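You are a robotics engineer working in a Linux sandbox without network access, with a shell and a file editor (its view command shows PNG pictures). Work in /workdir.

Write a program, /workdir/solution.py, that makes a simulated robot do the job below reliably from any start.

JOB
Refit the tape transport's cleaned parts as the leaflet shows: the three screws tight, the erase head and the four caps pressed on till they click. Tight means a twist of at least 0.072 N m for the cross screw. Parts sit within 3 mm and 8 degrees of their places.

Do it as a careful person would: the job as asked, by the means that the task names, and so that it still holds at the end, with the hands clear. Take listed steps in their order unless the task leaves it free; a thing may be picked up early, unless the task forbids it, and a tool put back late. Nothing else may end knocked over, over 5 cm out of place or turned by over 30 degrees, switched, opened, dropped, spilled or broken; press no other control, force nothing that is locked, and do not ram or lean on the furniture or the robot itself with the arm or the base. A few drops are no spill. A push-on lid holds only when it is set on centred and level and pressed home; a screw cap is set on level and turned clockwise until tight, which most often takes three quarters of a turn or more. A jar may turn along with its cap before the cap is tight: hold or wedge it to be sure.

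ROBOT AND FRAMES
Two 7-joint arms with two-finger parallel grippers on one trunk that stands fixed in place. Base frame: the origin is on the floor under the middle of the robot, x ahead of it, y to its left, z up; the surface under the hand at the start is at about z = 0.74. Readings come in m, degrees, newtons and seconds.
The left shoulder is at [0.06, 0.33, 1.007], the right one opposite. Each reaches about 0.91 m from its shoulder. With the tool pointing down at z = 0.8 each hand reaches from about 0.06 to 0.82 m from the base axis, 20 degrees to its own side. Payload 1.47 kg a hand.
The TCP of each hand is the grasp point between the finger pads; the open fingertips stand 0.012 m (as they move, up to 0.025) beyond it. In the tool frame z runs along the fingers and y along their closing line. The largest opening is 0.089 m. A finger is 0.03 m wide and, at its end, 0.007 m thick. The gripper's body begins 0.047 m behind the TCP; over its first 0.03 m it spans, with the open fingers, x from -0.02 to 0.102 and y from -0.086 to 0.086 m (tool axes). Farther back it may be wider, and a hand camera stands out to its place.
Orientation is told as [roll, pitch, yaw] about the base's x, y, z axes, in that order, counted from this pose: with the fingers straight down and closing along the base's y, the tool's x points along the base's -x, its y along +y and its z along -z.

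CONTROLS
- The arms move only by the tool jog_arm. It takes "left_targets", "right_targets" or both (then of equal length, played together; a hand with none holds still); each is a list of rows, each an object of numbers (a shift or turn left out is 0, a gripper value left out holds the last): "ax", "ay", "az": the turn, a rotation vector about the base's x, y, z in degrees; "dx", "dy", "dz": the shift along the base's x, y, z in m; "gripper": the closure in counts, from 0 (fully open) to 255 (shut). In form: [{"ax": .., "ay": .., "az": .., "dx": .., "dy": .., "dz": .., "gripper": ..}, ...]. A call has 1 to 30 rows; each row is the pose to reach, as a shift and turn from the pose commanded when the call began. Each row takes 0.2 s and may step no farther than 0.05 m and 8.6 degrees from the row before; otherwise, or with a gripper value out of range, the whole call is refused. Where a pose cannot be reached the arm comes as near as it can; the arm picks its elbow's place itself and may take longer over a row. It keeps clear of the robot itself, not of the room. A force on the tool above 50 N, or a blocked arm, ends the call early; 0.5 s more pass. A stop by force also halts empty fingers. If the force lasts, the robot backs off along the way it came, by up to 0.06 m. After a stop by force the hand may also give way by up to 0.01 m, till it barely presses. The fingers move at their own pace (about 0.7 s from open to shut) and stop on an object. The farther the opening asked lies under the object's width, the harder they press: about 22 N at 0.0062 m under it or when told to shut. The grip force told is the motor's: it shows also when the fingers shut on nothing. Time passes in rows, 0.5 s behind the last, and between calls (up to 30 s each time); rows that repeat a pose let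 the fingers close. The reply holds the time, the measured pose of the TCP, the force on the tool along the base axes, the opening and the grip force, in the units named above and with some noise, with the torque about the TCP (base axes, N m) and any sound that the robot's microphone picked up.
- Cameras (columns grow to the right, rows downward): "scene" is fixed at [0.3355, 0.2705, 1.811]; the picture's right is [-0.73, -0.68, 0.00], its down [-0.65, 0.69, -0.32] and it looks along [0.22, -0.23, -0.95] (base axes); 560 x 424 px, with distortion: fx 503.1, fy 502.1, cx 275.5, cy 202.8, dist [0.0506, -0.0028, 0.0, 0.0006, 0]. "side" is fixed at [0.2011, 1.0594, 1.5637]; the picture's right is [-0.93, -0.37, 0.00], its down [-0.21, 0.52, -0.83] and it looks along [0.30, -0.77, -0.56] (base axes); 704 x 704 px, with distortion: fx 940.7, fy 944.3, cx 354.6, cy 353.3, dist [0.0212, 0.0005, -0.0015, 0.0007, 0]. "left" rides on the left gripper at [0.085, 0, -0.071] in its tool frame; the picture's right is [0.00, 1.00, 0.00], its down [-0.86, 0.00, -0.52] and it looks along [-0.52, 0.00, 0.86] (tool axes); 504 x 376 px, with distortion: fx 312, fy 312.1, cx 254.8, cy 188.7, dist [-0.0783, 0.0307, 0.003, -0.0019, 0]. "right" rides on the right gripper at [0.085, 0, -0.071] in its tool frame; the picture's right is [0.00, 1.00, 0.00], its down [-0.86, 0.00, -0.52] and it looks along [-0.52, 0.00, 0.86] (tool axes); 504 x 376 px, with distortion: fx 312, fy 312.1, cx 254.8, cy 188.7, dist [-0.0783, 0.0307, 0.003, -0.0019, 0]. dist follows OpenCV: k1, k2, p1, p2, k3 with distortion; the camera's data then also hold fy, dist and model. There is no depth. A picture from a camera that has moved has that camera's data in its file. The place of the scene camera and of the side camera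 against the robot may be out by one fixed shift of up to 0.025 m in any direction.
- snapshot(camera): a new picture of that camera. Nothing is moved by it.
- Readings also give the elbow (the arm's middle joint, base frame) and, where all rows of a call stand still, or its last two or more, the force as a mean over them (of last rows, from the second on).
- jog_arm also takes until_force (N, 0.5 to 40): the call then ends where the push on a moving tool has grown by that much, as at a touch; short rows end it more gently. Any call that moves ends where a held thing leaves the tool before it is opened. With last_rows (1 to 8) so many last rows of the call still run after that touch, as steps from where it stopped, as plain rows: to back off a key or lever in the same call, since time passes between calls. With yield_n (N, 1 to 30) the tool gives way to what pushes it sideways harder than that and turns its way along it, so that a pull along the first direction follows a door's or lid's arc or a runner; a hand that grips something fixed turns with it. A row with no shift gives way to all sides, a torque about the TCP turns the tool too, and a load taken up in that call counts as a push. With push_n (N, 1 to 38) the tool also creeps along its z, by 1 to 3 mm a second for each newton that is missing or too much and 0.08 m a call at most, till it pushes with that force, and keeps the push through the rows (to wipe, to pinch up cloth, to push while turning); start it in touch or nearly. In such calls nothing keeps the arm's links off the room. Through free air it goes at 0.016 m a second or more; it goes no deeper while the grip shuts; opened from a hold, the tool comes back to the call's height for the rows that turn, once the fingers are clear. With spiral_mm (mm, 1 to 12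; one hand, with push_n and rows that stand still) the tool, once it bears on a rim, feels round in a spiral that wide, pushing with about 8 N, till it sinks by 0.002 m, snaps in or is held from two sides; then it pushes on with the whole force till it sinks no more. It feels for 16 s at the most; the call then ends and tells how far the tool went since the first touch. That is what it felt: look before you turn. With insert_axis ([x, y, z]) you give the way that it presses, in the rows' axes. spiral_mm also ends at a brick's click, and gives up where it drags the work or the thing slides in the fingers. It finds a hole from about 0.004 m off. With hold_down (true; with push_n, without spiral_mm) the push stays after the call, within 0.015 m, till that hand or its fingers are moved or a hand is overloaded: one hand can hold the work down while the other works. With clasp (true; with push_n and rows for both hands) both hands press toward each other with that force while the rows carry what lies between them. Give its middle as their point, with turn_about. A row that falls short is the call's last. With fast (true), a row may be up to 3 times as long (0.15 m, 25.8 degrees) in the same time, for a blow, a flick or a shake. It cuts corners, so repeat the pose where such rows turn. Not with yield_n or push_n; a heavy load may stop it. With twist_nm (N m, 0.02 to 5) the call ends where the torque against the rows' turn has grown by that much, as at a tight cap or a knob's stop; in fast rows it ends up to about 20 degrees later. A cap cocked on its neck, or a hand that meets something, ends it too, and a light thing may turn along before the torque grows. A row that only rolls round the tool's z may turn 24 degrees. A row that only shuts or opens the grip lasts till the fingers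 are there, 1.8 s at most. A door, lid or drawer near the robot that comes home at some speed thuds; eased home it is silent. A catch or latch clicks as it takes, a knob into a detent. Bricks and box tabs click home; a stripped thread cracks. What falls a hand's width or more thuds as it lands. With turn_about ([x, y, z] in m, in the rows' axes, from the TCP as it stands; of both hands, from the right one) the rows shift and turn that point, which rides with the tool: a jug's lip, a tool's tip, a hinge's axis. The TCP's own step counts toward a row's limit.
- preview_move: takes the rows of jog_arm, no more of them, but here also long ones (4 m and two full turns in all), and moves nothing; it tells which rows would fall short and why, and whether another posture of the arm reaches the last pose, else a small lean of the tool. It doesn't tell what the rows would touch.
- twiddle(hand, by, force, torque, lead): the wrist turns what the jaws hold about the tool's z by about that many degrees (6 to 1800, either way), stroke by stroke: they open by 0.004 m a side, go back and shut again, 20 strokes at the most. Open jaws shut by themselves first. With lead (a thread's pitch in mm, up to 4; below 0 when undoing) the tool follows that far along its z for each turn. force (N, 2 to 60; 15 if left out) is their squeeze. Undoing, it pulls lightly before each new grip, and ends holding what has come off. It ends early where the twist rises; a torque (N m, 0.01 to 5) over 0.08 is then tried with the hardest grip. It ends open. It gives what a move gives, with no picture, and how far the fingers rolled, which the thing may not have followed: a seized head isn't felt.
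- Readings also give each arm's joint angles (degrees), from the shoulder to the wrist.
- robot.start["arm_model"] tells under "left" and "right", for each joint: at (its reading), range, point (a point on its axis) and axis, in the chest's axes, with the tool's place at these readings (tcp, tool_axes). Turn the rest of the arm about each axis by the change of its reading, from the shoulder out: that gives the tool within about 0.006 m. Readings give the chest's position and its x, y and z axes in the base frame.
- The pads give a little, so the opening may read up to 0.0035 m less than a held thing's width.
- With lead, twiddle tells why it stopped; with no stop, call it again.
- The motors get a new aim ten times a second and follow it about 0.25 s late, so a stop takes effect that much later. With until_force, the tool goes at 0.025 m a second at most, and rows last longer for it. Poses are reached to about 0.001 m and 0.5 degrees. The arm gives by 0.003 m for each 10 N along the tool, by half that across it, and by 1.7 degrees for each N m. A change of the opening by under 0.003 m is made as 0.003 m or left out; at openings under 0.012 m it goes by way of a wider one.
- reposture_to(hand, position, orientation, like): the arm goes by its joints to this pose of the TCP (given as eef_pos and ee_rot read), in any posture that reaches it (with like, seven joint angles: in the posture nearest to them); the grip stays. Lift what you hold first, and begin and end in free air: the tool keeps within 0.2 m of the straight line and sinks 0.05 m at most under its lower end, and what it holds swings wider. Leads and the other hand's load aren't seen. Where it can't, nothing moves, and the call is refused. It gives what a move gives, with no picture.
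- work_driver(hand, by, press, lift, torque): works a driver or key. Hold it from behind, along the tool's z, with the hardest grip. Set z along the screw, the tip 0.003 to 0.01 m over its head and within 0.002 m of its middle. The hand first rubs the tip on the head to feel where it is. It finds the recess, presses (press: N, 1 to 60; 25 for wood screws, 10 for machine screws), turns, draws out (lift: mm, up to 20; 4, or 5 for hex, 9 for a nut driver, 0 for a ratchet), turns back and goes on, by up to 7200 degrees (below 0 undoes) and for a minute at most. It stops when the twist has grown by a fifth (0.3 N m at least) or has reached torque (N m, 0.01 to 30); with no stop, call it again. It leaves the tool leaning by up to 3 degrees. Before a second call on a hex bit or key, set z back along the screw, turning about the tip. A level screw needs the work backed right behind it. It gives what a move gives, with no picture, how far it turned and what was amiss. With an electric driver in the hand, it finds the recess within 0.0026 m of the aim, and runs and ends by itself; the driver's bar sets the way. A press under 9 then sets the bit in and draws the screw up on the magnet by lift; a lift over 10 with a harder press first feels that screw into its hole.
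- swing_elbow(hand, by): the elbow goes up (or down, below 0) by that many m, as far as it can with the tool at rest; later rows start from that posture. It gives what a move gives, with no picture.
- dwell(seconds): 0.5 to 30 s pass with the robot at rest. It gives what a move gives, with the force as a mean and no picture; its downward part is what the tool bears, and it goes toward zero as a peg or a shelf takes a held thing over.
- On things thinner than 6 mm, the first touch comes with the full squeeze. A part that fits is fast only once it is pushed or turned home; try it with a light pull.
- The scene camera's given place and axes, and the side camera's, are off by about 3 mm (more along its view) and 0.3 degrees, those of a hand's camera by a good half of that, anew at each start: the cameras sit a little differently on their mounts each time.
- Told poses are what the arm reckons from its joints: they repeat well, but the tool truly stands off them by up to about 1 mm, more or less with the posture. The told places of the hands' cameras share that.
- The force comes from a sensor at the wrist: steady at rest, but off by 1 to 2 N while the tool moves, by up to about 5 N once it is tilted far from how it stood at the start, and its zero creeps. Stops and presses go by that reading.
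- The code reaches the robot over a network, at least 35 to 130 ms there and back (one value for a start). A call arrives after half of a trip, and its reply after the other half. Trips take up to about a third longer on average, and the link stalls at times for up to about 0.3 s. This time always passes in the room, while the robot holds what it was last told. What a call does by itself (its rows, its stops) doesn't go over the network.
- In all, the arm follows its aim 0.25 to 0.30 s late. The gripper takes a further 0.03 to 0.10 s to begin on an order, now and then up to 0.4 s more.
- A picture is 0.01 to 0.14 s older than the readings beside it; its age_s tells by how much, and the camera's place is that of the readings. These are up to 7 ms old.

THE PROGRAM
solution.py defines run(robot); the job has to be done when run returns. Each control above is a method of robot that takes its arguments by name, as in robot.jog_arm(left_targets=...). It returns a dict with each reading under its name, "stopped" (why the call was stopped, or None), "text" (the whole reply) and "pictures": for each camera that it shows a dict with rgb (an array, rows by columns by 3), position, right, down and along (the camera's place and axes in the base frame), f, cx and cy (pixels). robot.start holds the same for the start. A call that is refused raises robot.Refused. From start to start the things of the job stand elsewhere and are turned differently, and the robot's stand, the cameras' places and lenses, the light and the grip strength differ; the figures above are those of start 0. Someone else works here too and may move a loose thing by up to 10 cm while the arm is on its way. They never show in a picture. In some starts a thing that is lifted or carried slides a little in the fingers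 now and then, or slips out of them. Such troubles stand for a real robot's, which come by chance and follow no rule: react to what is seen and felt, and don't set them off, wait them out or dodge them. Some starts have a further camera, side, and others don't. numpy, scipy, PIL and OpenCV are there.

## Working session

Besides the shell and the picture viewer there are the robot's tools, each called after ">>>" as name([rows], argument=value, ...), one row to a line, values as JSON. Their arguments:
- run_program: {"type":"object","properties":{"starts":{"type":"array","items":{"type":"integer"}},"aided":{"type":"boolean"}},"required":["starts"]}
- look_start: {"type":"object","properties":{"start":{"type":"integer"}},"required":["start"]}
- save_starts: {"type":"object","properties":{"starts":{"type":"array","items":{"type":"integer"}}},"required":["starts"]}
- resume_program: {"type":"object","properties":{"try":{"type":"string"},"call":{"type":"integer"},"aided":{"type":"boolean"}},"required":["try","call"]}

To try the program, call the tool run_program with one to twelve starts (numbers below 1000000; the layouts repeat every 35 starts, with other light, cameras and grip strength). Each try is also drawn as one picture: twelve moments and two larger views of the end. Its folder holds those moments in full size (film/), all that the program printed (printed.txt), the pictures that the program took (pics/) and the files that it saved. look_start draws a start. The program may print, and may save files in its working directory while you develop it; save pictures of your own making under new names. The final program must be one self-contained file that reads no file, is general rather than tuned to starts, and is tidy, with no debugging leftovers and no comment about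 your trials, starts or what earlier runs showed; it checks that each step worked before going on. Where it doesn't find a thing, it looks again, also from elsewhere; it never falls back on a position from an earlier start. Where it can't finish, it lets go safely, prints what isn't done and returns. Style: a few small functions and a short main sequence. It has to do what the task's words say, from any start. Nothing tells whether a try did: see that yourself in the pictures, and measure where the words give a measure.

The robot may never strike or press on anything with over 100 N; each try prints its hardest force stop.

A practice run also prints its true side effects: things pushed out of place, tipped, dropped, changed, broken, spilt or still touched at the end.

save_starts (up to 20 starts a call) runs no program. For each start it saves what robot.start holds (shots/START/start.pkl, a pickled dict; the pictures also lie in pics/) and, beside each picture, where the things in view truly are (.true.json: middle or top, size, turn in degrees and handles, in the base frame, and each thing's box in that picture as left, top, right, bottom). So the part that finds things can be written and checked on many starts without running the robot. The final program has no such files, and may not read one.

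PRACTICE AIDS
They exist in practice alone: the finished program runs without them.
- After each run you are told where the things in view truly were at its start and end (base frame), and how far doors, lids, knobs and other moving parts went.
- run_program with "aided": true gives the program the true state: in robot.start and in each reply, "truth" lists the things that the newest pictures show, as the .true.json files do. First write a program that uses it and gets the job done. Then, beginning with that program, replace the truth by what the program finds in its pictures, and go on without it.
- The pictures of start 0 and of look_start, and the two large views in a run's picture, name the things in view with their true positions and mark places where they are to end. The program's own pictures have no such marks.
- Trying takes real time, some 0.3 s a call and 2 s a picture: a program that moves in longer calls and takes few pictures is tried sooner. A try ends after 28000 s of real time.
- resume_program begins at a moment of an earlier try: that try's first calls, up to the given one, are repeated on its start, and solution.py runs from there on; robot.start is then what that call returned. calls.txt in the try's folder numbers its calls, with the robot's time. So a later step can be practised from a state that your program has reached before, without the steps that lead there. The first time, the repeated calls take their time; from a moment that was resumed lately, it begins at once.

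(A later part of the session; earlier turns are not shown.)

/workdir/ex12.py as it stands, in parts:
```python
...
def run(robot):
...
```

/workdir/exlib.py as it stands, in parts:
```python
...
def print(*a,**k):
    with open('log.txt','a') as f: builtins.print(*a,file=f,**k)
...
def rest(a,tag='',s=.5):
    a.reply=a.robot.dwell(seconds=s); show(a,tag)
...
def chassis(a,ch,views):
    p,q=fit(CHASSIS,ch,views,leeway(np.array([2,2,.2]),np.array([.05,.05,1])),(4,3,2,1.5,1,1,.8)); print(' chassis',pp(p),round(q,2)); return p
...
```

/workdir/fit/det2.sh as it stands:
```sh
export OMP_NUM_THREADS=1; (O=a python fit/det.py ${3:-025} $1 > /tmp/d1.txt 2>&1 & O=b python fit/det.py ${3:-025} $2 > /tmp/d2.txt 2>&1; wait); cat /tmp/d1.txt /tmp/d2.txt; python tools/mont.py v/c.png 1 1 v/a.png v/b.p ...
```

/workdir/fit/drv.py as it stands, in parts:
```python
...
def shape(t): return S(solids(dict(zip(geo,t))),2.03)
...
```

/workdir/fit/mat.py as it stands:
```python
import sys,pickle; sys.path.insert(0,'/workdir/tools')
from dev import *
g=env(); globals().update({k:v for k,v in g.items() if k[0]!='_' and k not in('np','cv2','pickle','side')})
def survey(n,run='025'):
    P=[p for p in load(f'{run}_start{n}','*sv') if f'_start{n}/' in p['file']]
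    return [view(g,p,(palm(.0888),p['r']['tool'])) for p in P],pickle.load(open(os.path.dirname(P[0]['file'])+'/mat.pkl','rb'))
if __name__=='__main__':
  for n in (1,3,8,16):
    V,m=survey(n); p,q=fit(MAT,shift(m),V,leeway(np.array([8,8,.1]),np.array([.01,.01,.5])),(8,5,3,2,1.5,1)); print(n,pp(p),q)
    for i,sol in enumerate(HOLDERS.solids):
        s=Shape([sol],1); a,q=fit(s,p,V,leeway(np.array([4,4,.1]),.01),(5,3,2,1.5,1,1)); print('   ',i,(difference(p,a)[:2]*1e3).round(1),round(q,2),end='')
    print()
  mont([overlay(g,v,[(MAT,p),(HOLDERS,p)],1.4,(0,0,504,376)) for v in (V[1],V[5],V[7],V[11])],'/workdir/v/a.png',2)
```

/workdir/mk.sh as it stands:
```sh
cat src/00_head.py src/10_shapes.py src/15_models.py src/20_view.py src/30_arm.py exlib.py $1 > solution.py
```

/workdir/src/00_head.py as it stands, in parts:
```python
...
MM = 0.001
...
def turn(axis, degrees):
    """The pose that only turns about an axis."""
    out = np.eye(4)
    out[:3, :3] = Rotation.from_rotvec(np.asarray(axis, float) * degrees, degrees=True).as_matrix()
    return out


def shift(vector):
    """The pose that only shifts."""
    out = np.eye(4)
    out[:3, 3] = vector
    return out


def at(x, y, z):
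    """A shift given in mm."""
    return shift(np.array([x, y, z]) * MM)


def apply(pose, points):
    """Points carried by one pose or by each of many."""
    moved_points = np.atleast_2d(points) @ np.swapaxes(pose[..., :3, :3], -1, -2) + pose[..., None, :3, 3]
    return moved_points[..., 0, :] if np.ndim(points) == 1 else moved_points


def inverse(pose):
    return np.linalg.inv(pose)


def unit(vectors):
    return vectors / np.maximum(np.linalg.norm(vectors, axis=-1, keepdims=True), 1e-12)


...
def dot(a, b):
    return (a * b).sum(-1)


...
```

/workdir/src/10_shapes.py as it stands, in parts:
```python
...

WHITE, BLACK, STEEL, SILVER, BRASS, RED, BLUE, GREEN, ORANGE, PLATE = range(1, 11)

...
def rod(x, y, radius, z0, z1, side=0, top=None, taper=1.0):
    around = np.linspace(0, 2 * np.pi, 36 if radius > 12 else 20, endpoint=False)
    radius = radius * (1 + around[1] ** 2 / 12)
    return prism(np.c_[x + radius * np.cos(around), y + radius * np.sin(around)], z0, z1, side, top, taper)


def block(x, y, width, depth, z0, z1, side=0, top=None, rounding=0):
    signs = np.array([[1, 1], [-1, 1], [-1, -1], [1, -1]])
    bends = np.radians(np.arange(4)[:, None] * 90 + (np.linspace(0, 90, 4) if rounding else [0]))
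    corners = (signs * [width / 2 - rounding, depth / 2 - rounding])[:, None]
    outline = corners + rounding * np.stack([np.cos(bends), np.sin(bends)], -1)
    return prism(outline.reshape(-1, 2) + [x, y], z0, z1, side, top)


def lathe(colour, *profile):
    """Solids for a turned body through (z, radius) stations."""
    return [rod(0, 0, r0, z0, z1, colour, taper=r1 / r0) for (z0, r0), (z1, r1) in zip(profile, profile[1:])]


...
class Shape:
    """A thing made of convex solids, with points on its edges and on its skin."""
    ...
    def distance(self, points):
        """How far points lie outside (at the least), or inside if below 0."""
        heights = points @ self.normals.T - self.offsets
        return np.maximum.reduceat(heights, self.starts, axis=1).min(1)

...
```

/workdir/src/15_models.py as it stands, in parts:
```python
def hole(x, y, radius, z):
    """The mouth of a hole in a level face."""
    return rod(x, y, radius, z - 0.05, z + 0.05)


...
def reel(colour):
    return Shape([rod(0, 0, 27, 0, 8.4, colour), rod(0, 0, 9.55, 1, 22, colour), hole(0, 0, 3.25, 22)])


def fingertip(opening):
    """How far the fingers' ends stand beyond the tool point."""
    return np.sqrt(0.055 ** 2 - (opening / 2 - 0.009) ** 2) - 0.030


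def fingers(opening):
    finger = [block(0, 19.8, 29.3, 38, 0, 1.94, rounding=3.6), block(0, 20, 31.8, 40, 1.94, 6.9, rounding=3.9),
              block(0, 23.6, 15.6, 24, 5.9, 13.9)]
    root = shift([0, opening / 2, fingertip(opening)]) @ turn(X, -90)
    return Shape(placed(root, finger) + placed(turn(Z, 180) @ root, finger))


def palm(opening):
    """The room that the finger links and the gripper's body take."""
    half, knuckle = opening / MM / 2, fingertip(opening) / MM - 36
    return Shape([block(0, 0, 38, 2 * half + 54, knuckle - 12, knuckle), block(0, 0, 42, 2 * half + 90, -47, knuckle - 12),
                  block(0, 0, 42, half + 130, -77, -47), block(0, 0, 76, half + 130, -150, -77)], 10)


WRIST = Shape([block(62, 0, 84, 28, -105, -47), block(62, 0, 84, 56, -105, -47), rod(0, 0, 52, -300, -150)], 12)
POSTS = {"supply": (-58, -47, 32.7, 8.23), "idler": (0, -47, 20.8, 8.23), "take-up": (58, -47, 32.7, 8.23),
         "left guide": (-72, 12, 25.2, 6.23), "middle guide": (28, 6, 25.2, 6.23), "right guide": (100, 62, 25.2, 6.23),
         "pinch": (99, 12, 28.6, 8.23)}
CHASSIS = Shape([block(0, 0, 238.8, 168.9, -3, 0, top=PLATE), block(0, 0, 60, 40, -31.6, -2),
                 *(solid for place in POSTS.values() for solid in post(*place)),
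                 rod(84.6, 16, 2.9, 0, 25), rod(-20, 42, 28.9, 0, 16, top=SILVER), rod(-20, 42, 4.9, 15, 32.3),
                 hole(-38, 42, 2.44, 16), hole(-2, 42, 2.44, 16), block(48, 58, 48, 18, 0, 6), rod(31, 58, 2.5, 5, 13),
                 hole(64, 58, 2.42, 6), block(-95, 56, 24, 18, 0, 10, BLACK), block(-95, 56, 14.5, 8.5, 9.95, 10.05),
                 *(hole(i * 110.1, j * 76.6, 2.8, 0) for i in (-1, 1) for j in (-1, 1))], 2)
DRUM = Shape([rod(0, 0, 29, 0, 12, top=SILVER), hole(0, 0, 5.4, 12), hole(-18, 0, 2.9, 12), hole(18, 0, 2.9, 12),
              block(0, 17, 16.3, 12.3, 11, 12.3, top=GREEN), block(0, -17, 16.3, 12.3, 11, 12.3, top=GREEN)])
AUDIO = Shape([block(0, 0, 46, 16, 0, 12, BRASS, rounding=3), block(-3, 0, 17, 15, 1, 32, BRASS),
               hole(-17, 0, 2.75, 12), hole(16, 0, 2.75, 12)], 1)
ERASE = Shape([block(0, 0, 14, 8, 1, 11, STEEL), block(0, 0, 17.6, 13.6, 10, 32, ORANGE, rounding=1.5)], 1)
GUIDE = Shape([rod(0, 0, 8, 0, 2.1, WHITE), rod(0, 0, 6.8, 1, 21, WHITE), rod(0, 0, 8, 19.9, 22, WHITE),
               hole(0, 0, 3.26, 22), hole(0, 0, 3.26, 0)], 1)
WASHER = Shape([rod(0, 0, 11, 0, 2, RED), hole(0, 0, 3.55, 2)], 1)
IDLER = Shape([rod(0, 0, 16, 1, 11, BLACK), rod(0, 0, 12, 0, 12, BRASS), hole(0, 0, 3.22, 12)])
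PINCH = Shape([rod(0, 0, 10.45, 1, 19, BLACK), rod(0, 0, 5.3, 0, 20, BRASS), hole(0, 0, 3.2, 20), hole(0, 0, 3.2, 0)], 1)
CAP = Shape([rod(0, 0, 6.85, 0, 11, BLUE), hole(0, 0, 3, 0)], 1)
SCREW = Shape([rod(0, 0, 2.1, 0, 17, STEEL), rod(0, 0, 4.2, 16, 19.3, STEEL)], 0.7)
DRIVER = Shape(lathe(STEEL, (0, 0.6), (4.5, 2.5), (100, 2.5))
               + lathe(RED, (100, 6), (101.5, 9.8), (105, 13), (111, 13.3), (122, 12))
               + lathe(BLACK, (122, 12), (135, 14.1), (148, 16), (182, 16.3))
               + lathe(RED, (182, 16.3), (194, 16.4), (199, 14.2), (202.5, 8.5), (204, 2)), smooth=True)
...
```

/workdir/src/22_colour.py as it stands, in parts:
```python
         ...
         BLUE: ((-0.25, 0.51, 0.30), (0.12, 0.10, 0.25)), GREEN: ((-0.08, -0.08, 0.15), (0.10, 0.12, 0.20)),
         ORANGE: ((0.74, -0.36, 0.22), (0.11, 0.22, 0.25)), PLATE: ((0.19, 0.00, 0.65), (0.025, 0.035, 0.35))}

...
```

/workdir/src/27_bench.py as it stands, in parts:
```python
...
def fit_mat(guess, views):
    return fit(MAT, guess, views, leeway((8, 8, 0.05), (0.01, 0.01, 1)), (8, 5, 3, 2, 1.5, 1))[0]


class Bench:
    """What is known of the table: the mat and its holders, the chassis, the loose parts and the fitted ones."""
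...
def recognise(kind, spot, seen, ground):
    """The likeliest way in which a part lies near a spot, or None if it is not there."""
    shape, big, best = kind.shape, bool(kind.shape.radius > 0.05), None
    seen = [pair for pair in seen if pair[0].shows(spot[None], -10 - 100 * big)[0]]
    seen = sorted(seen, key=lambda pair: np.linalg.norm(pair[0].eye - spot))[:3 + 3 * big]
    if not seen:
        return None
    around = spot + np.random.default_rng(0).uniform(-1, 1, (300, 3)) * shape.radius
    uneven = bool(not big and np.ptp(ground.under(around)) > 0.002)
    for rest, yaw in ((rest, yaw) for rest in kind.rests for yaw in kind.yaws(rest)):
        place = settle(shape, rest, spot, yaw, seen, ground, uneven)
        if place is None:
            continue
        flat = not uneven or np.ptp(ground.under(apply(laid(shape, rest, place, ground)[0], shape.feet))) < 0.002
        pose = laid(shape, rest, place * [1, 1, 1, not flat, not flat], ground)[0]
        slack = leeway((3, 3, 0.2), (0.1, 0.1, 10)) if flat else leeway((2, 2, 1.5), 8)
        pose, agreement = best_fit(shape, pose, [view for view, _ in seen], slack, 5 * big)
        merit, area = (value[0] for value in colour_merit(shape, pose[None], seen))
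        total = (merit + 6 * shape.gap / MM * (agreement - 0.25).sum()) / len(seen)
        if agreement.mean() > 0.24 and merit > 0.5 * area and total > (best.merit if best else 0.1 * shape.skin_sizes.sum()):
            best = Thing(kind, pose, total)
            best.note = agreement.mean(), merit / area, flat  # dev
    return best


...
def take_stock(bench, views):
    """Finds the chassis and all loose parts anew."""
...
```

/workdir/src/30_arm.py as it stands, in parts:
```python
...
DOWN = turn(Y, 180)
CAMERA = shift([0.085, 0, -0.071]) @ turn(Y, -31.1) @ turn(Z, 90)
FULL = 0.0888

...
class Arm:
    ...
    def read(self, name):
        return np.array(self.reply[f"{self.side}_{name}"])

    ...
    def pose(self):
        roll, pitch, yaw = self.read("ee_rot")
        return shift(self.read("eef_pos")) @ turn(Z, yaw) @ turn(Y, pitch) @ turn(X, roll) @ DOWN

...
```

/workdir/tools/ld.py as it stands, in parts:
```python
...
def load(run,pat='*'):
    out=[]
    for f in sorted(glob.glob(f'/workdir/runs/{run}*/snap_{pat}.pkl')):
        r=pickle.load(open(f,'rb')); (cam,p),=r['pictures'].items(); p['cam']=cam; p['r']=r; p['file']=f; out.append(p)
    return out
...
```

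View /workdir/v/c.png

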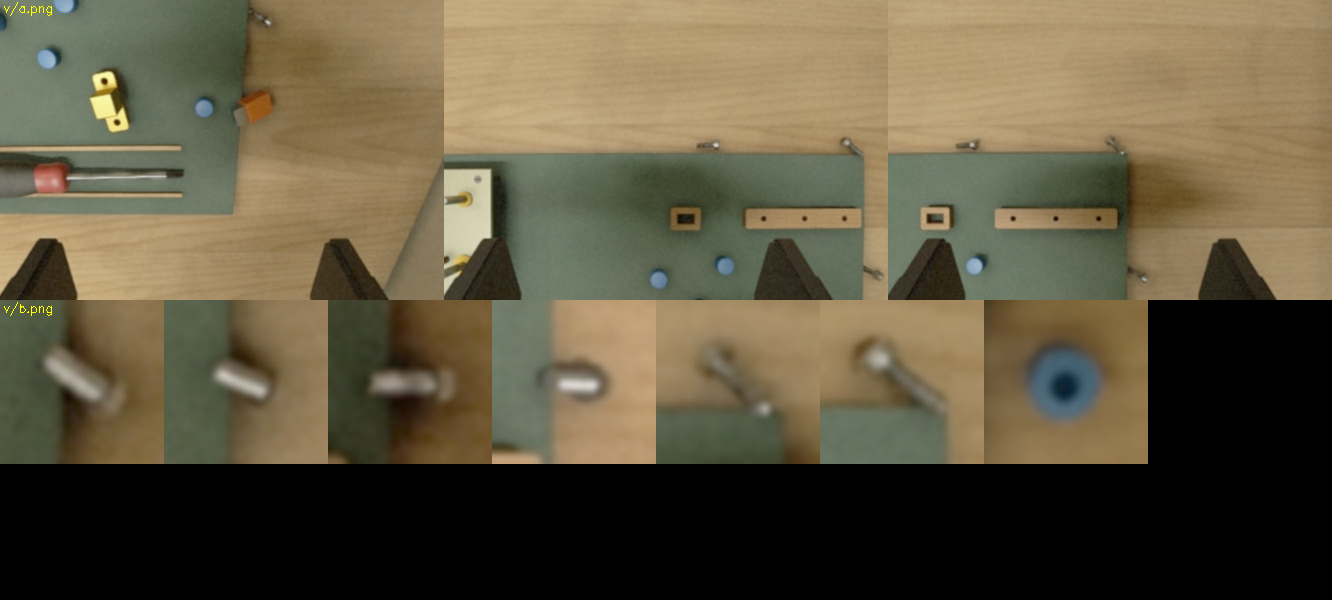

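```bash
cd /workdir
cat exdrv.py; echo -----; cat ex11.py; echo -----; cat exscrew.py; echo ----; cat ex3.py
```

```text
def dfit(a,rel,tag='drv',*screens):
    v=snap(a,tag,*screens); p,q=fit(DRIVER,a.pose@rel,[v],leeway(np.array([2,.3,2]),np.array([1,2,1]),a.pose),(6,4,3,2,1.5,1,1))
    new=inverse(a.pose)@p; print(' driver in',a.side,'tip',(new[:3,3]*1e3).round(1),'rear',(apply(new,Z*.204)*1e3).round(1),round(q,2)); return new
def fetch(L,R):
    d=at(532.2,-440,754.4,89.75)@turn(Y,86.84)
    g=shift(apply(d,Z*.128))@facing(-90,0); g[2,3]=.7535+fingertip(.026)
    hop(R,up(g,40),.87,.05); go(R,g); grip(R,0); rest(R,'grip'); rel=inverse(R.pose)@d; go(R,up(g,60)); rest(R,'lifted'); rel=dfit(R,rel)
    h=at(500,-30,970)@turn(X,30)@facing(-90); hop(R,h,.95); rest(R,'offer'); rel=dfit(R,rel); d=R.pose@rel
    z=-d[:3,2]; x=unit(X-z*(X@z)); t=shift(apply(d,Z*.178)); t[:3,:3]=np.c_[x,np.cross(z,x),z]
    unpark(L); pre=t@shift([0,0,-.07]); print(L.reaches(np.array(between(L.aim,pre)+[t])).all(),L.joints(t)); go(L,pre,.05,.045); show(L,'pre'); snap(L,'pre')
    touch(L,t,4,.005); snap(L,'at'); grip(L,0); rest(L,'both'); R.reply=L.reply; show(R,'both'); lrel=inverse(L.pose)@d
    grip(R,.05); go(R,R.aim@shift([0,0,-.06])); rest(L,'mine'); lrel=dfit(L,lrel); park(R); return lrel
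-----
TIP=np.array([.0007,0,.180])
def roll(a,deg,step=24,**k):
    n=int(np.ceil(abs(deg)/step)); before=a.pose
    goal=a.aim@turn(Z,deg); z=a.aim[:3,2]
    rows=[dict(zip(('ax','ay','az'),(z*deg*(i+1)/n).tolist())) for i in range(n)]
    a.reply=a.robot.jog_arm(**{a.side+'_targets':rows},**k); a.aim=a.pose if a.reply['stopped'] or 'push_n' in k else goal
    done=(np.degrees(swing(before[:3,0],a.pose[:3,0],z))*np.sign(deg)+20)%360-20
    if k: show(a,'roll %.0f'%done); tip(a)
    return done
def tip(a): print('     tip',(apply(inverse(CH),apply(a.pose,TIP))*1e3).round(2),round(time.time()%10000))
def run(robot):
    L,R=arms(robot); p=apply(CH,np.array([-38,42,32])*MM); d=unit((p-L.shoulder)*[1,1,0]); az=np.degrees(np.arctan2(d[1],d[0]))
    def over(lean,phase,back): return shift(p)@turn(np.cross(d,Z),lean)@facing(az+150)@turn(Z,phase)@shift(-TIP-Z*back)
    hop(L,up(over(10,0,.006),10),.9)
    def cycle(lean,phase,deg,step,twist,push):
        g=over(lean,phase,.005); go(L,g,hold=1)
        for i in range(5):
            e=(apply(L.pose,TIP)-apply(g,TIP)); e=np.linalg.norm(np.cross(e,g[:3,2]))
            if e<.0008: break
            L.jog([g@shift(-Z*.003),g,g])
        print('LEAN',lean,'twist',twist,'rerolls',i,round(e*1e3,1)); tip(L)
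        touch(L,g@shift([0,0,.009]),4,.001); tip(L)
        done=roll(L,deg,step,push_n=push,twist_nm=twist); stop=L.reply['stopped']
        if stop: rest(L,'  rest')
        L.jog([L.aim@shift([0,0,-.008])]); phase=(phase+done+20)%90-20; roll(L,-(np.degrees(swing(over(lean,phase,0)[:3,0],L.aim[:3,0],g[:3,2])%(2*np.pi))))
        return stop,phase
    phase=0
    for k in range(9):
        stop,phase=cycle(10,phase,*((270,24,.1,7) if k<4 else (180,8,.1,10)))
        if stop: break
    snap(L,'tight')
    for t in (.1,.15,.2,.3,.5): stop,phase=cycle(10,phase,64,8,t,10 if t<.2 else 18)
    snap(L,'end')
-----
def lying(tip,yaw,slope=7): return shift(np.array(tip)*MM)@turn(Z,yaw)@turn(Y,90-slope)
def screwin(R,guess,holexyz,yaw,tilt=60):
    hy=np.degrees(np.arctan2(guess[1,2],guess[0,2]))
    sc=locate(R,SCREW,guess,[(90,0),(0,0),(-90,0)],.125,((1.5,1.5,.2),(1,1,5)),'screw')
    head=apply(sc,np.array([0,0,.0177])); hy=np.degrees(np.arctan2(sc[1,2],sc[0,2])); print('head',head*1e3,hy)
    head[2]=.7524
    g=shift(head)@facing(hy+180,tilt)@shift([.012,0,-.0209])
    hop(R,up(g,20),.88,.016); snap(R,'sover'); touch(R,up(g,-2),2); print(' touch dz',(R.pose[2,3]-g[2,3])*1e3); snap(R,'sdown')
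    go(R,g) if R.pose[2,3]<g[2,3]-.0012 else None
    grip(R,0); show(R,'grip'); rel=inverse(R.pose)@sc; snap(R,'sgrip')
    go(R,up(R.aim,40)); v=snap(R,'sheld'); rel=inhand(R,SCREW,rel,v)
    def goal(ch):
        want=shift(apply(ch,np.array(holexyz)*MM))@facing(yaw,0)
        ax=rel[:3,2]; t=Rotation.align_vectors([-Z],[ax])[0].as_matrix(); T=np.eye(4); T[:3,:3]=t
        return want@T@shift(-rel[:3,3])
    hop(R,up(goal(CH),3),.9)
    for k in range(5):
        v=snap(R,'shover',*ON); rel=inhand(R,SCREW,rel,v); ch=chassis(R,CH,[v])
        g=goal(ch); align(R,up(g,1.5)); touch(R,up(g,-8),2,.001); d=(g[2,3]-R.pose[2,3])*1e3; print(' depth',d); snap(R,'sin')
        if d>2.5: break
        go(R,up(g,3))
    grip(R,.016); snap(R,'sfree'); go(R,up(R.aim,30)); snap(R,'safter')
----
def probe(a,x,y,z,tag):
    hop(a,at(x,y,z+25+6)@facing(0),.88,0); rest(a,tag+' before'); touch(a,up(a.aim,-10),2,.001); rest(a,tag)
    print(' tip z',a.pose[2,3]*1e3-fingertip(float(a.read('width')))*1e3)
    go(a,up(a.aim,10))
def carry(a,shape,pose,rel,w,local,clear,tag,ch):
    hop(a,up(pose@inverse(rel),35),.86,min(w+.02,FULL)); go(a,pose@inverse(rel)); show(a,tag+' down'); grip(a,0); show(a,'grip')
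    go(a,up(a.aim,40)); rel=inhand(a,shape,rel,snap(a,tag+'held'))
    hop(a,up(ch@local@inverse(rel),clear),.91); rest(a,'hover')
    v=snap(a,tag+'hover'); rel=inhand(a,shape,rel,v); v.screens.append((shape,a.pose@rel)); ch=chassis(a,ch,[v])
    goal=ch@local@inverse(rel); go(a,up(goal,clear-2)); show(a,'aligned')
    touch(a,up(goal,-3),5); rest(a,'placed'); print(' off goal',(difference(goal,a.pose)[:3]*1e3).round(1))
    snap(a,tag+'placed'); go(a,up(a.aim,.8)); grip(a,min(w+.012,FULL)); go(a,up(a.aim,50)); v=snap(a,tag+'after')
    p,q=fit(shape,ch@local,[v],leeway(1,2)); print(' result',pp(inverse(ch@local)@p),round(q,2))
def run(robot):
    L,R=ready(robot); park(R)
    probe(L,560,370,748,'mat'); probe(L,520,460,740,'table'); probe(L,*apply(CH,np.array([-.1,-.02,0]))*1e3,'plate')
    hop(L,up(L.aim,60),opening=FULL)
    V=[]
    for y in (0,90,-90): hop(L,lookpose(CH[:3,3],y,.22),.9); V.append(snap(L,'chassis')); chassis(L,CH,V[-1:])
    ch=chassis(L,CH,V)
    drum=locate(L,DRUM,at(596,424,740,125),[(0,0),(90,0)],.17)
    rel=inverse(at(0,0,2+fingertip(.058)*1e3)@facing(-90))
    carry(L,DRUM,drum,rel,.058,at(-20,42,16),22,'drum',ch)
    park(L); unpark(R)
    hop(R,lookpose(CH[:3,3],0,.22),.9); chassis(R,CH,[snap(R,'chassis',(DRUM,ch@at(-20,42,16)))])
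    for g in (lookpose((.91,.03,.93),175,.30,-45),lookpose((.91,.03,.95),175,.27,-55)):
        if R.reaches(g): hop(R,g,1.0); snap(R,'leaf')
    au=locate(R,AUDIO,at(784,-156,740,-55),[(0,25),(-140,-15)],.16)
    rel=inverse(at(-3,0,20)@facing(0,20)@shift([0,0,-.025]))
    carry(R,AUDIO,au,rel,.015,at(48,58,6),14,'audio',ch)
    park(R)
```

```bash
cd /workdir; cut -c1-260 runs/024_start0/log.txt | head -60; echo; grep -h -i -o "sound[^|]*\|click[^|]*\|heard[^|]*\|microphone[^|]*" runs/*/log.txt | sort | uniq -c | head; python - <<'E'
import pickle,glob
r=pickle.load(open(sorted(glob.glob('/workdir/runs/025_start1/snap*'))[3],'rb')); print(r['text']); print(r.keys())
E
```

```text
LEAN 10 twist 0.1 rerolls 4 1.3
     tip [-38.02  40.36  36.98] 9024
  touch l 259.6 err [0. 0. 0.] pos [615.5   7.5 990.4] F [0.1 0.4 0.2] T [ 0.07 -0.03  0.02] w 29.2 22.5 stopped in row 7 (left hand): FORCE
     tip [-38.51  41.42  33.56] 9035
roll 270 l 262.9 err [0. 0. 0.] pos [616.    6.6 989.3] F [-1.6  1.7  6. ] T [0.23 0.23 0.  ] w 29.2 21.9 
     tip [-37.01  40.95  32.46] 9065
LEAN 10 twist 0.1 rerolls 0 0.4
     tip [-38.32  41.47  33.14] 9083
  touch l 269.0 err [0. 0. 0.] pos [616.    7.3 988.9] F [0.3 0.4 0.5] T [ 0.05 -0.01  0.01] w 29.2 21.4 stopped in row 4 (left hand): FORCE
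     tip [-38.62  41.56  31.97] 9094
roll 270 l 272.3 err [0. 0. 0.] pos [616.6   6.  988.9] F [-1.2  2.   6.9] T [0.26 0.16 0.01] w 29.2 22.0 
     tip [-37.01  40.73  31.9 ] 9125
LEAN 10 twist 0.1 rerolls 2 0.7
     tip [-38.3   40.83  37.14] 9151
  touch l 281.6 err [0. 0. 0.] pos [616.1   7.3 989.3] F [-0.3  0.6  0.6] T [0.12 0.14 0.  ] w 29.2 21.8 stopped in row 8 (left hand): FORCE
     tip [-38.59  41.65  32.37] 9162
roll 270 l 284.9 err [0. 0. 0.] pos [617.3   7.2 988.3] F [-1.6  1.1  5.8] T [ 0.05  0.32 -0.02] w 29.2 22.2 
     tip [-37.42  41.16  31.29] 9194
LEAN 10 twist 0.1 rerolls 4 1.3
     tip [-37.43  41.61  37.44] 9227
  touch l 297.7 err [0. 0. 0.] pos [616.5   6.5 989.5] F [-0.2  0.4  0.6] T [0.06 0.05 0.01] w 29.2 21.9 stopped in row 8 (left hand): FORCE
     tip [-37.23  42.34  32.7 ] 9239
roll 270 l 301.0 err [0. 0. 0.] pos [616.    6.2 987.6] F [-2.   1.4  5. ] T [0.18 0.29 0.01] w 29.2 21.7 
     tip [-37.36  40.91  30.67] 9271
LEAN 10 twist 0.1 rerolls 0 0.2
     tip [-38.16  41.96  33.65] 9288
  touch l 307.7 err [0. 0. 0.] pos [616.9   6.7 988.7] F [-0.2  0.3  0.3] T [0.06 0.05 0.01] w 29.2 21.7 stopped in row 6 (left hand): FORCE
     tip [-38.17  42.12  31.71] 9299
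roll 180 l 312.9 err [0. 0. 0.] pos [618.2   5.5 987.7] F [-2.7  0.7  9. ] T [ 0.01  0.33 -0.03] w 29.2 22.2 
     tip [-35.05  41.64  30.78] 9346
LEAN 10 twist 0.1 rerolls 4 2.2
     tip [-36.98  40.12  37.85] 9393
  touch l 325.0 err [0. 0. 0.] pos [616.6   6.8 990.1] F [0.1 0.1 0.5] T [ 0.    0.03 -0.01] w 29.2 21.6 stopped in row 9 (left hand): FORCE
     tip [-35.87  41.91  33.45] 9404
roll 180 l 330.1 err [0. 0. 0.] pos [617.6   5.5 987.4] F [-2.7  1.5  9.3] T [ 0.1   0.3  -0.01] w 29.7 21.6 
     tip [-32.24  41.82  31.  ] 9453
LEAN 10 twist 0.1 rerolls 4 1.3
     tip [-38.15  41.97  37.67] 9495
  touch l 342.7 err [-0.5  0.2  3. ] pos [616.2   6.5 987.9] F [-0.3  0.4  3.2] T [-0.02  0.06 -0.01] w 29.2 22.1 
     tip [-36.04  43.06  31.39] 9505
roll 180 l 347.8 err [0. 0. 0.] pos [616.9   6.1 986.9] F [-2.1  0.8  7.5] T [-0.2   0.16 -0.07] w 29.2 22.0 
     tip [-36.9   41.83  29.99] 9552
LEAN 10 twist 0.1 rerolls 4 1.3
     tip [-39.75  40.01  36.78] 9596
  touch l 360.3 err [0.5 0.3 1.8] pos [617.2   6.6 986.7] F [-0.4  0.6  3.1] T [-0.02  0.02  0.  ] w 29.2 22.3 
     tip [-37.78  42.31  29.72] 9612
roll 180 l 365.5 err [0. 0. 0.] pos [617.3   5.2 986.4] F [-3.3  1.   9.8] T [-0.03  0.45 -0.06] w 29.2 22.3 
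     tip [-34.46  42.2   29.73] 9657
LEAN 10 twist 0.1 rerolls 4 2.1
     tip [-37.01  41.92  38.33] 9702
  touch l 378.1 err [0.3 0.6 2.9] pos [617.    6.9 987.8] F [-0.6  0.9  2.8] T [ 0.05  0.08 -0.01] w 29.2 21.9 
     tip [-36.58  42.67  31.08] 9713
roll 180 l 383.3 err [0. 0. 0.] pos [617.1   5.  986.3] F [-3.2  0.1  9.1] T [-0.07  0.32 -0.03] w 29.7 21.6 
     tip [-35.32  42.38  29.54] 9759
LEAN 10 twist 0.1 rerolls 4 1.8
     tip [-37.13  41.69  38.5 ] 9800
  touch l 395.8 err [0. 0. 0.] pos [617.3   6.5 987.8] F [0.1 0.4 0.6] T [ 0.02  0.06 -0.01] w 29.7 21.3 stopped in row 10 (left hand): FORCE
     tip [-36.24  42.98  31.08] 9810
roll 64 l 398.0 err [0. 0. 0.] pos [617.5   5.1 988.1] F [-3.7  1.6  8.4] T [ 0.12  0.58 -0.03] w 29.7 21.8 
     tip [-35.29  42.37  31.29] 9827

t: 24.0
left_eef_pos: [0.6338, 0.1317, 0.93]
left_ee_rot: [-0.1, 0.1, 179.9]
left_contact_force: [0.0, -0.1, 0.0]
left_mean force: [0.03, -0.36, 0.04]
left_wrist_torque: [0.03, 0.01, 0.0]
left_width: 0.0888
left_finger_force: 0.1
left_joint angles: [15.3, 28.5, 4.9, 84.7, -2.6, 66.9, 20.5]
left_elbow: [0.238, 0.277, 1.2399]
right_eef_pos: [0.5497, -0.4501, 1.0302]
right_ee_rot: [0.0, 0.1, 180.0]
right_contact_force: [0.0, -0.2, 0.0]
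right_mean force: [-0.03, -0.12, 0.05]
right_wrist_torque: [0.04, -0.01, 0.0]
right_width: 0.0888
right_finger_force: 0.1
right_joint angles: [-8.7, 4.9, -5.3, 100.7, 0.5, 74.3, -14.1]
right_elbow: [0.1349, -0.347, 1.294]
left joints allow a turn about the tool's z of: [210.0, -170.0]
chest position: [0.0001, 0.0002, 1.007]
chest axes: [[1.0, 0.0, 0.0], [0.0, 1.0, 0.0], [0.0, 0.0, 1.0]]
dict_keys(['stopped', 'text', 't', 'left_eef_pos', 'left_ee_rot', 'left_contact_force', 'left_mean force', 'left_wrist_torque', 'left_width', 'left_finger_force', 'left_joint angles', 'left_elbow', 'right_eef_pos', 'right_ee_rot', 'right_contact_force', 'right_mean force', 'right_wrist_torque', 'right_width', 'right_finger_force', 'right_joint angles', 'right_elbow', "left joints allow a turn about the tool's z of", 'chest position', 'chest axes', 'pictures', 'truth', 'tool', 'width', 'side', 'mount'])
```

```bash
cd /workdir; python - <<'E'
s=open('src/10_shapes.py').read()
s=s.replace("WHITE, BLACK, STEEL, SILVER, BRASS, RED, BLUE, GREEN, ORANGE, PLATE = range(1, 11)","WHITE, BLACK, STEEL, SILVER, BRASS, RED, BLUE, GREEN, ORANGE, PLATE, NAVY = range(1, 12)")
open('src/10_shapes.py','w').write(s)
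s=open('src/22_colour.py').read()
s=s.replace("PLATE: ((0.19, 0.00, 0.65), (0.025, 0.035, 0.35))}","PLATE: ((0.19, 0.00, 0.65), (0.025, 0.035, 0.35)),\n         NAVY: ((-0.45, 0.60, -0.95), (0.20, 0.18, 0.35))}")
open('src/22_colour.py','w').write(s)
s=open('src/15_models.py').read()
s=s.replace("hole(0, 0, 3, 0)], 1)","rod(0, 0, 3, -0.05, 0.05, NAVY)], 1)")
s=s.replace("def fingers(opening):","@functools.lru_cache(None)\ndef fingers(opening):").replace("def palm(opening):","@functools.lru_cache(None)\ndef palm(opening):")
a=s.index('    return Shape([block(0, 0, 38'); b=s.index('POSTS = ')
s=s[:a]+'''    return Shape([block(0, 0, 38, 2 * half + 54, knuckle - 12, knuckle, top=BLACK),
                  block(0, 0, 42, 2 * half + 90, -47, knuckle - 12, BLACK),
                  block(0, 0, 42, half + 130, -77, -47, BLACK), block(0, 0, 76, half + 130, -150, -77, BLACK)], 12)


WRIST = Shape([block(62, 0, 84, 56, -105, -47, top=BLACK), rod(0, 0, 52, -300, -150)], 16)
'''+s[b:]
s=s.replace('''DRIVER = Shape(lathe(STEEL, (0, 0.6), (4.5, 2.5), (100, 2.5))
               + lathe(RED, (100, 6), (101.5, 9.8), (105, 13), (111, 13.3), (122, 12))
               + lathe(BLACK''','''BLADE = Shape(lathe(STEEL, (0, 0.6), (4.5, 2.5), (100, 2.5))
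              + lathe(RED, (100, 6), (101.5, 9.8), (105, 13), (111, 13.3), (122, 12)), smooth=True)
DRIVER = Shape(BLADE.solids + lathe(BLACK''')
open('src/15_models.py','w').write(s)
s=open('src/00_head.py').read()
s=s.replace('''def apply(pose''','''def raised(pose, millimetres):
    return at(0, 0, millimetres) @ pose


def apply(pose''')
open('src/00_head.py','w').write(s)
E
cat > src/25_kinds.py <<'E'


# ---------------------------------------------------------------- the parts and how they can be held

UPRIGHT, UPSIDE_DOWN, ON_SIDE, ON_FACE = np.eye(4), turn(X, 180), turn(Y, 90), turn(X, 90)
PAD_SPOTS = [(0, 11), (0, 7), (0, 4), (0, 2)] + [(side * x, depth) for side in (-1, 1) for x, depth in ((7, 5), (12, 3.9))]


class Kind:
    """A sort of part: the ways it may lie, the turns that leave it the same, and its holds.

    A hold is the pose of the spot between the pads, with y along their closing line, and the width there in mm."""

    def __init__(self, name, shape, count, holds, rests=(UPRIGHT,), fold=24, reversible=False):
        self.name, self.shape, self.count, self.holds, self.rests, self.fold = name, shape, count, holds, rests, fold
        flips = [UPRIGHT, shift(shape.middle) @ turn(Y, 180) @ shift(-shape.middle)][:1 + reversible]
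        self.turns = np.array([turn(Z, 360 * i / fold) @ flip for i in range(fold) for flip in flips])

    def yaws(self, rest, step):
        """The different directions in which it can lie in a given way."""
        return [0] if self.fold > 2 and abs(rest[2, 2]) > 0.9 else range(0, 360, step)

    def levelled(self, pose):
        """The same pose of a round part, with its y axis level."""
        return pose @ turn(Z, np.degrees(np.arctan2(pose[2, 1], pose[2, 0]))) if self.fold > 2 else pose

    @functools.cached_property
    def grips(self):
        """Poses of the part in the tool's frame, with the width and a cost for each."""
        rows = []
        for rank, (hold, width) in enumerate(self.holds):
            jaws, body = fingers(width * MM + 0.002), palm(width * MM)
            for pitch, (x, depth) in itertools.product(np.arange(0, 360, 7.5), PAD_SPOTS):
                grip = at(x, 0, fingertip(width * MM) / MM - depth) @ turn(Y, pitch) @ inverse(hold)
                points = apply(grip, self.shape.edge_points[::3])
                if jaws.distance(points).min() > 0.3 * MM and body.distance(points).min() > 0:
                    end_on = dot(unit(grip[:3, 3] - CAMERA[:3, 3]), grip[:3, 2]) ** 8
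                    rows.append((grip, width * MM, abs(x) / 20 + 3 / depth + 2 * end_on + rank / 2 / len(self.holds)))
        return [np.array(column) for column in zip(*rows)]


def crosswise(spot, *widths):
    """Holds across a block, each way round."""
    return [(spot @ turn(Z, 90 * i), widths[i % 2]) for i in range(4)]


TRANSPORT = Kind("chassis", CHASSIS, 1, [], fold=1)
SCREWDRIVER = Kind("screwdriver", DRIVER, 1, [], [turn(Y, 86.9)], fold=1)
HEAD_DRUM = Kind("head drum", DRUM, 1, [(at(0, 0, 6) @ turn(Z, yaw), 57.5) for yaw in range(0, 180, 15)], fold=2)
TAKE_UP_REEL = Kind("take-up reel", reel(WHITE), 1, [(at(0, 0, 17), 19.1)])
SUPPLY_REEL = Kind("supply reel", reel(BLACK), 1, [(at(0, 0, 17), 19.1)])
AUDIO_HEAD = Kind("audio head", AUDIO, 1, crosswise(at(-3, 0, 25), 15.5, 17), [UPRIGHT, ON_FACE, inverse(ON_FACE)], fold=1)
IDLER_WHEEL = Kind("idler wheel", IDLER, 1, [(at(0, 0, 7), 32)], reversible=True)
THRUST_WASHER = Kind("thrust washer", WASHER, 2, [(at(0, 0, 1), 22), (at(0, 0, 2.4), 22)])
ERASE_HEAD = Kind("erase head", ERASE, 1, crosswise(at(0, 0, 23), 13.6, 17.6)[:2], [ON_FACE, ON_SIDE, UPSIDE_DOWN], fold=2)
RETAINING_CAP = Kind("retaining cap", CAP, 4, [(at(0, 0, 7), 13.7), (at(0, 0, 5), 13.7)], [UPRIGHT, UPSIDE_DOWN, ON_SIDE])
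PINCH_ROLLER = Kind("pinch roller", PINCH, 1, [(at(0, 0, 13), 20.9)], [UPRIGHT, ON_SIDE], reversible=True)
GUIDE_ROLLER = Kind("guide roller", GUIDE, 3, [(at(0, 0, 12), 16), (at(0, 0, 19), 16)], [UPRIGHT, ON_SIDE], reversible=True)
CROSS_SCREW = Kind("screw", SCREW, 3, [(at(0, 0, 17.7), 8.4), (at(0, 0, 4), 4.2), (at(0, 0, 9.7) @ ON_FACE, 19.3)],
                   [turn(Y, 82.5), UPSIDE_DOWN])
LOOSE_KINDS = [SCREWDRIVER, HEAD_DRUM, TAKE_UP_REEL, SUPPLY_REEL, AUDIO_HEAD, IDLER_WHEEL, THRUST_WASHER, ERASE_HEAD,
               RETAINING_CAP, PINCH_ROLLER, GUIDE_ROLLER, CROSS_SCREW]


class Thing:
    """One part and where it was last seen."""

    def __init__(self, kind, pose, merit=0.0):
        self.kind, self.shape, self.pose, self.merit = kind, kind.shape, pose, merit

    @property
    def middle(self):
        return apply(self.pose, self.shape.middle)


class Seat:
    """A part's place on the chassis.

    It first meets its post or hole `entry` mm higher, is felt in with `force` N and let go `drop` mm early."""

    def __init__(self, name, kind, pose, entry, force=7, drop=0, clicks=False):
        self.name, self.kind, self.pose, self.entry = name, kind, pose, entry
        self.force, self.drop, self.clicks = force, drop, clicks


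def on_post(name, kind, post_name, height, **options):
    x, y, top, _ = POSTS[post_name]
    return Seat(name, kind, at(x, y, height), top + 1.5 - height, **options)


DRUM_SEAT = Seat("head drum", HEAD_DRUM, at(-20, 42, 16), 16.3)
AUDIO_SEAT = Seat("audio head", AUDIO_HEAD, at(48, 58, 6), 7)
SCREW_SEATS = [Seat(name, CROSS_SCREW, at(*place), 12, force=2.5, drop=3.5) for name, place in (
    ("audio head's screw", (64, 58, 5.9)), ("left drum screw", (-38, 42, 15.9)), ("right drum screw", (-2, 42, 15.9)))]
LATER_SEATS = [Seat("erase head", ERASE_HEAD, at(-95, 56, 0), 10, clicks=True),
               *(on_post(name, GUIDE_ROLLER, name, 0.55) for name in POSTS if "guide" in name),
               *(on_post(f"{name} washer", THRUST_WASHER, name, 0.55, force=4, drop=2.5) for name in ("supply", "take-up")),
               on_post("supply reel", SUPPLY_REEL, "supply", 2.55), on_post("take-up reel", TAKE_UP_REEL, "take-up", 2.55),
               on_post("pinch roller", PINCH_ROLLER, "pinch", 0.55), on_post("idler wheel", IDLER_WHEEL, "idler", 0.55),
               *(on_post(f"{name} cap", RETAINING_CAP, name, POSTS[name][2] - 7.5, clicks=True)
                 for name in ("supply", "idler", "take-up", "pinch"))]
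E
python - <<'E'
s=open('/workdir/src/15_models.py').read()
s=s.replace('WRIST = Shape(','CAMERA = shift([0.085, 0, -0.071]) @ turn(Y, -31.1) @ turn(Z, 90)\nWRIST = Shape(')
open('/workdir/src/15_models.py','w').write(s)
s=open('/workdir/src/27_bench.py').read()
s=s.replace("kind.yaws(rest))","kind.yaws(rest, 90))")
open('/workdir/src/27_bench.py','w').write(s)
E
cat > /tmp/t.py <<'E'
import sys,time; sys.path.insert(0,'/workdir/fit')
from mat import *
import cProfile,pstats
V,m=survey(1); V=V[:12]; b=Bench(fit_mat(shift(m),V))
cProfile.run('take_stock(b,V)','/tmp/p'); pstats.Stats('/tmp/p').sort_stats('cumtime').print_stats(22)
E
OMP_NUM_THREADS=1 python /tmp/t.py | cut -c1-130 | tail -28
```

```text
   Ordered by: cumulative time
   List reduced from 298 to 22 due to restriction <22>

   ncalls  tottime  percall  cumtime  percall filename:lineno(function)
        1    0.000    0.000   89.757   89.757 {built-in method builtins.exec}
        1    0.001    0.001   89.757   89.757 <string>:1(<module>)
        1    0.004    0.004   89.756   89.756 /workdir/src/27_bench.py:223(take_stock)
        4    0.001    0.000   81.527   20.382 /workdir/src/27_bench.py:207(find_all)
       66    0.022    0.000   78.563    1.190 /workdir/src/27_bench.py:163(recognise)
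      306    0.235    0.001   39.498    0.129 /workdir/src/27_bench.py:148(settle)
      260    0.002    0.000   38.690    0.149 /workdir/src/20_view.py:93(best_fit)
     1040    0.002    0.000   38.689    0.037 {built-in method builtins.max}
      580    0.005    0.000   38.685    0.067 /workdir/src/20_view.py:97(<genexpr>)
      320    0.546    0.002   38.677    0.121 /workdir/src/20_view.py:67(fit)
     3080    7.321    0.002   36.043    0.012 /workdir/src/27_bench.py:124(colour_merit)
     6431    2.177    0.000   35.417    0.006 /workdir/src/20_view.py:46(match_edges)
    19624   15.923    0.001   26.149    0.001 /workdir/src/10_shapes.py:100(hides)
     6431    0.331    0.000   22.260    0.003 /workdir/src/10_shapes.py:108(edges_seen)
   127899   17.376    0.000   17.376    0.000 {method 'reduce' of 'numpy.ufunc' objects}
    37439   14.556    0.000   15.948    0.000 /workdir/src/20_view.py:15(project)
    39248    9.864    0.000    9.864    0.000 {method 'reduceat' of 'numpy.ufunc' objects}
    15863    1.754    0.000    8.589    0.001 /workdir/src/00_head.py:52(unit)
       24    0.232    0.010    8.164    0.340 /workdir/src/27_bench.py:91(evidence)
    33961    0.036    0.000    7.979    0.000 {method 'sum' of 'numpy.ndarray' objects}
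```

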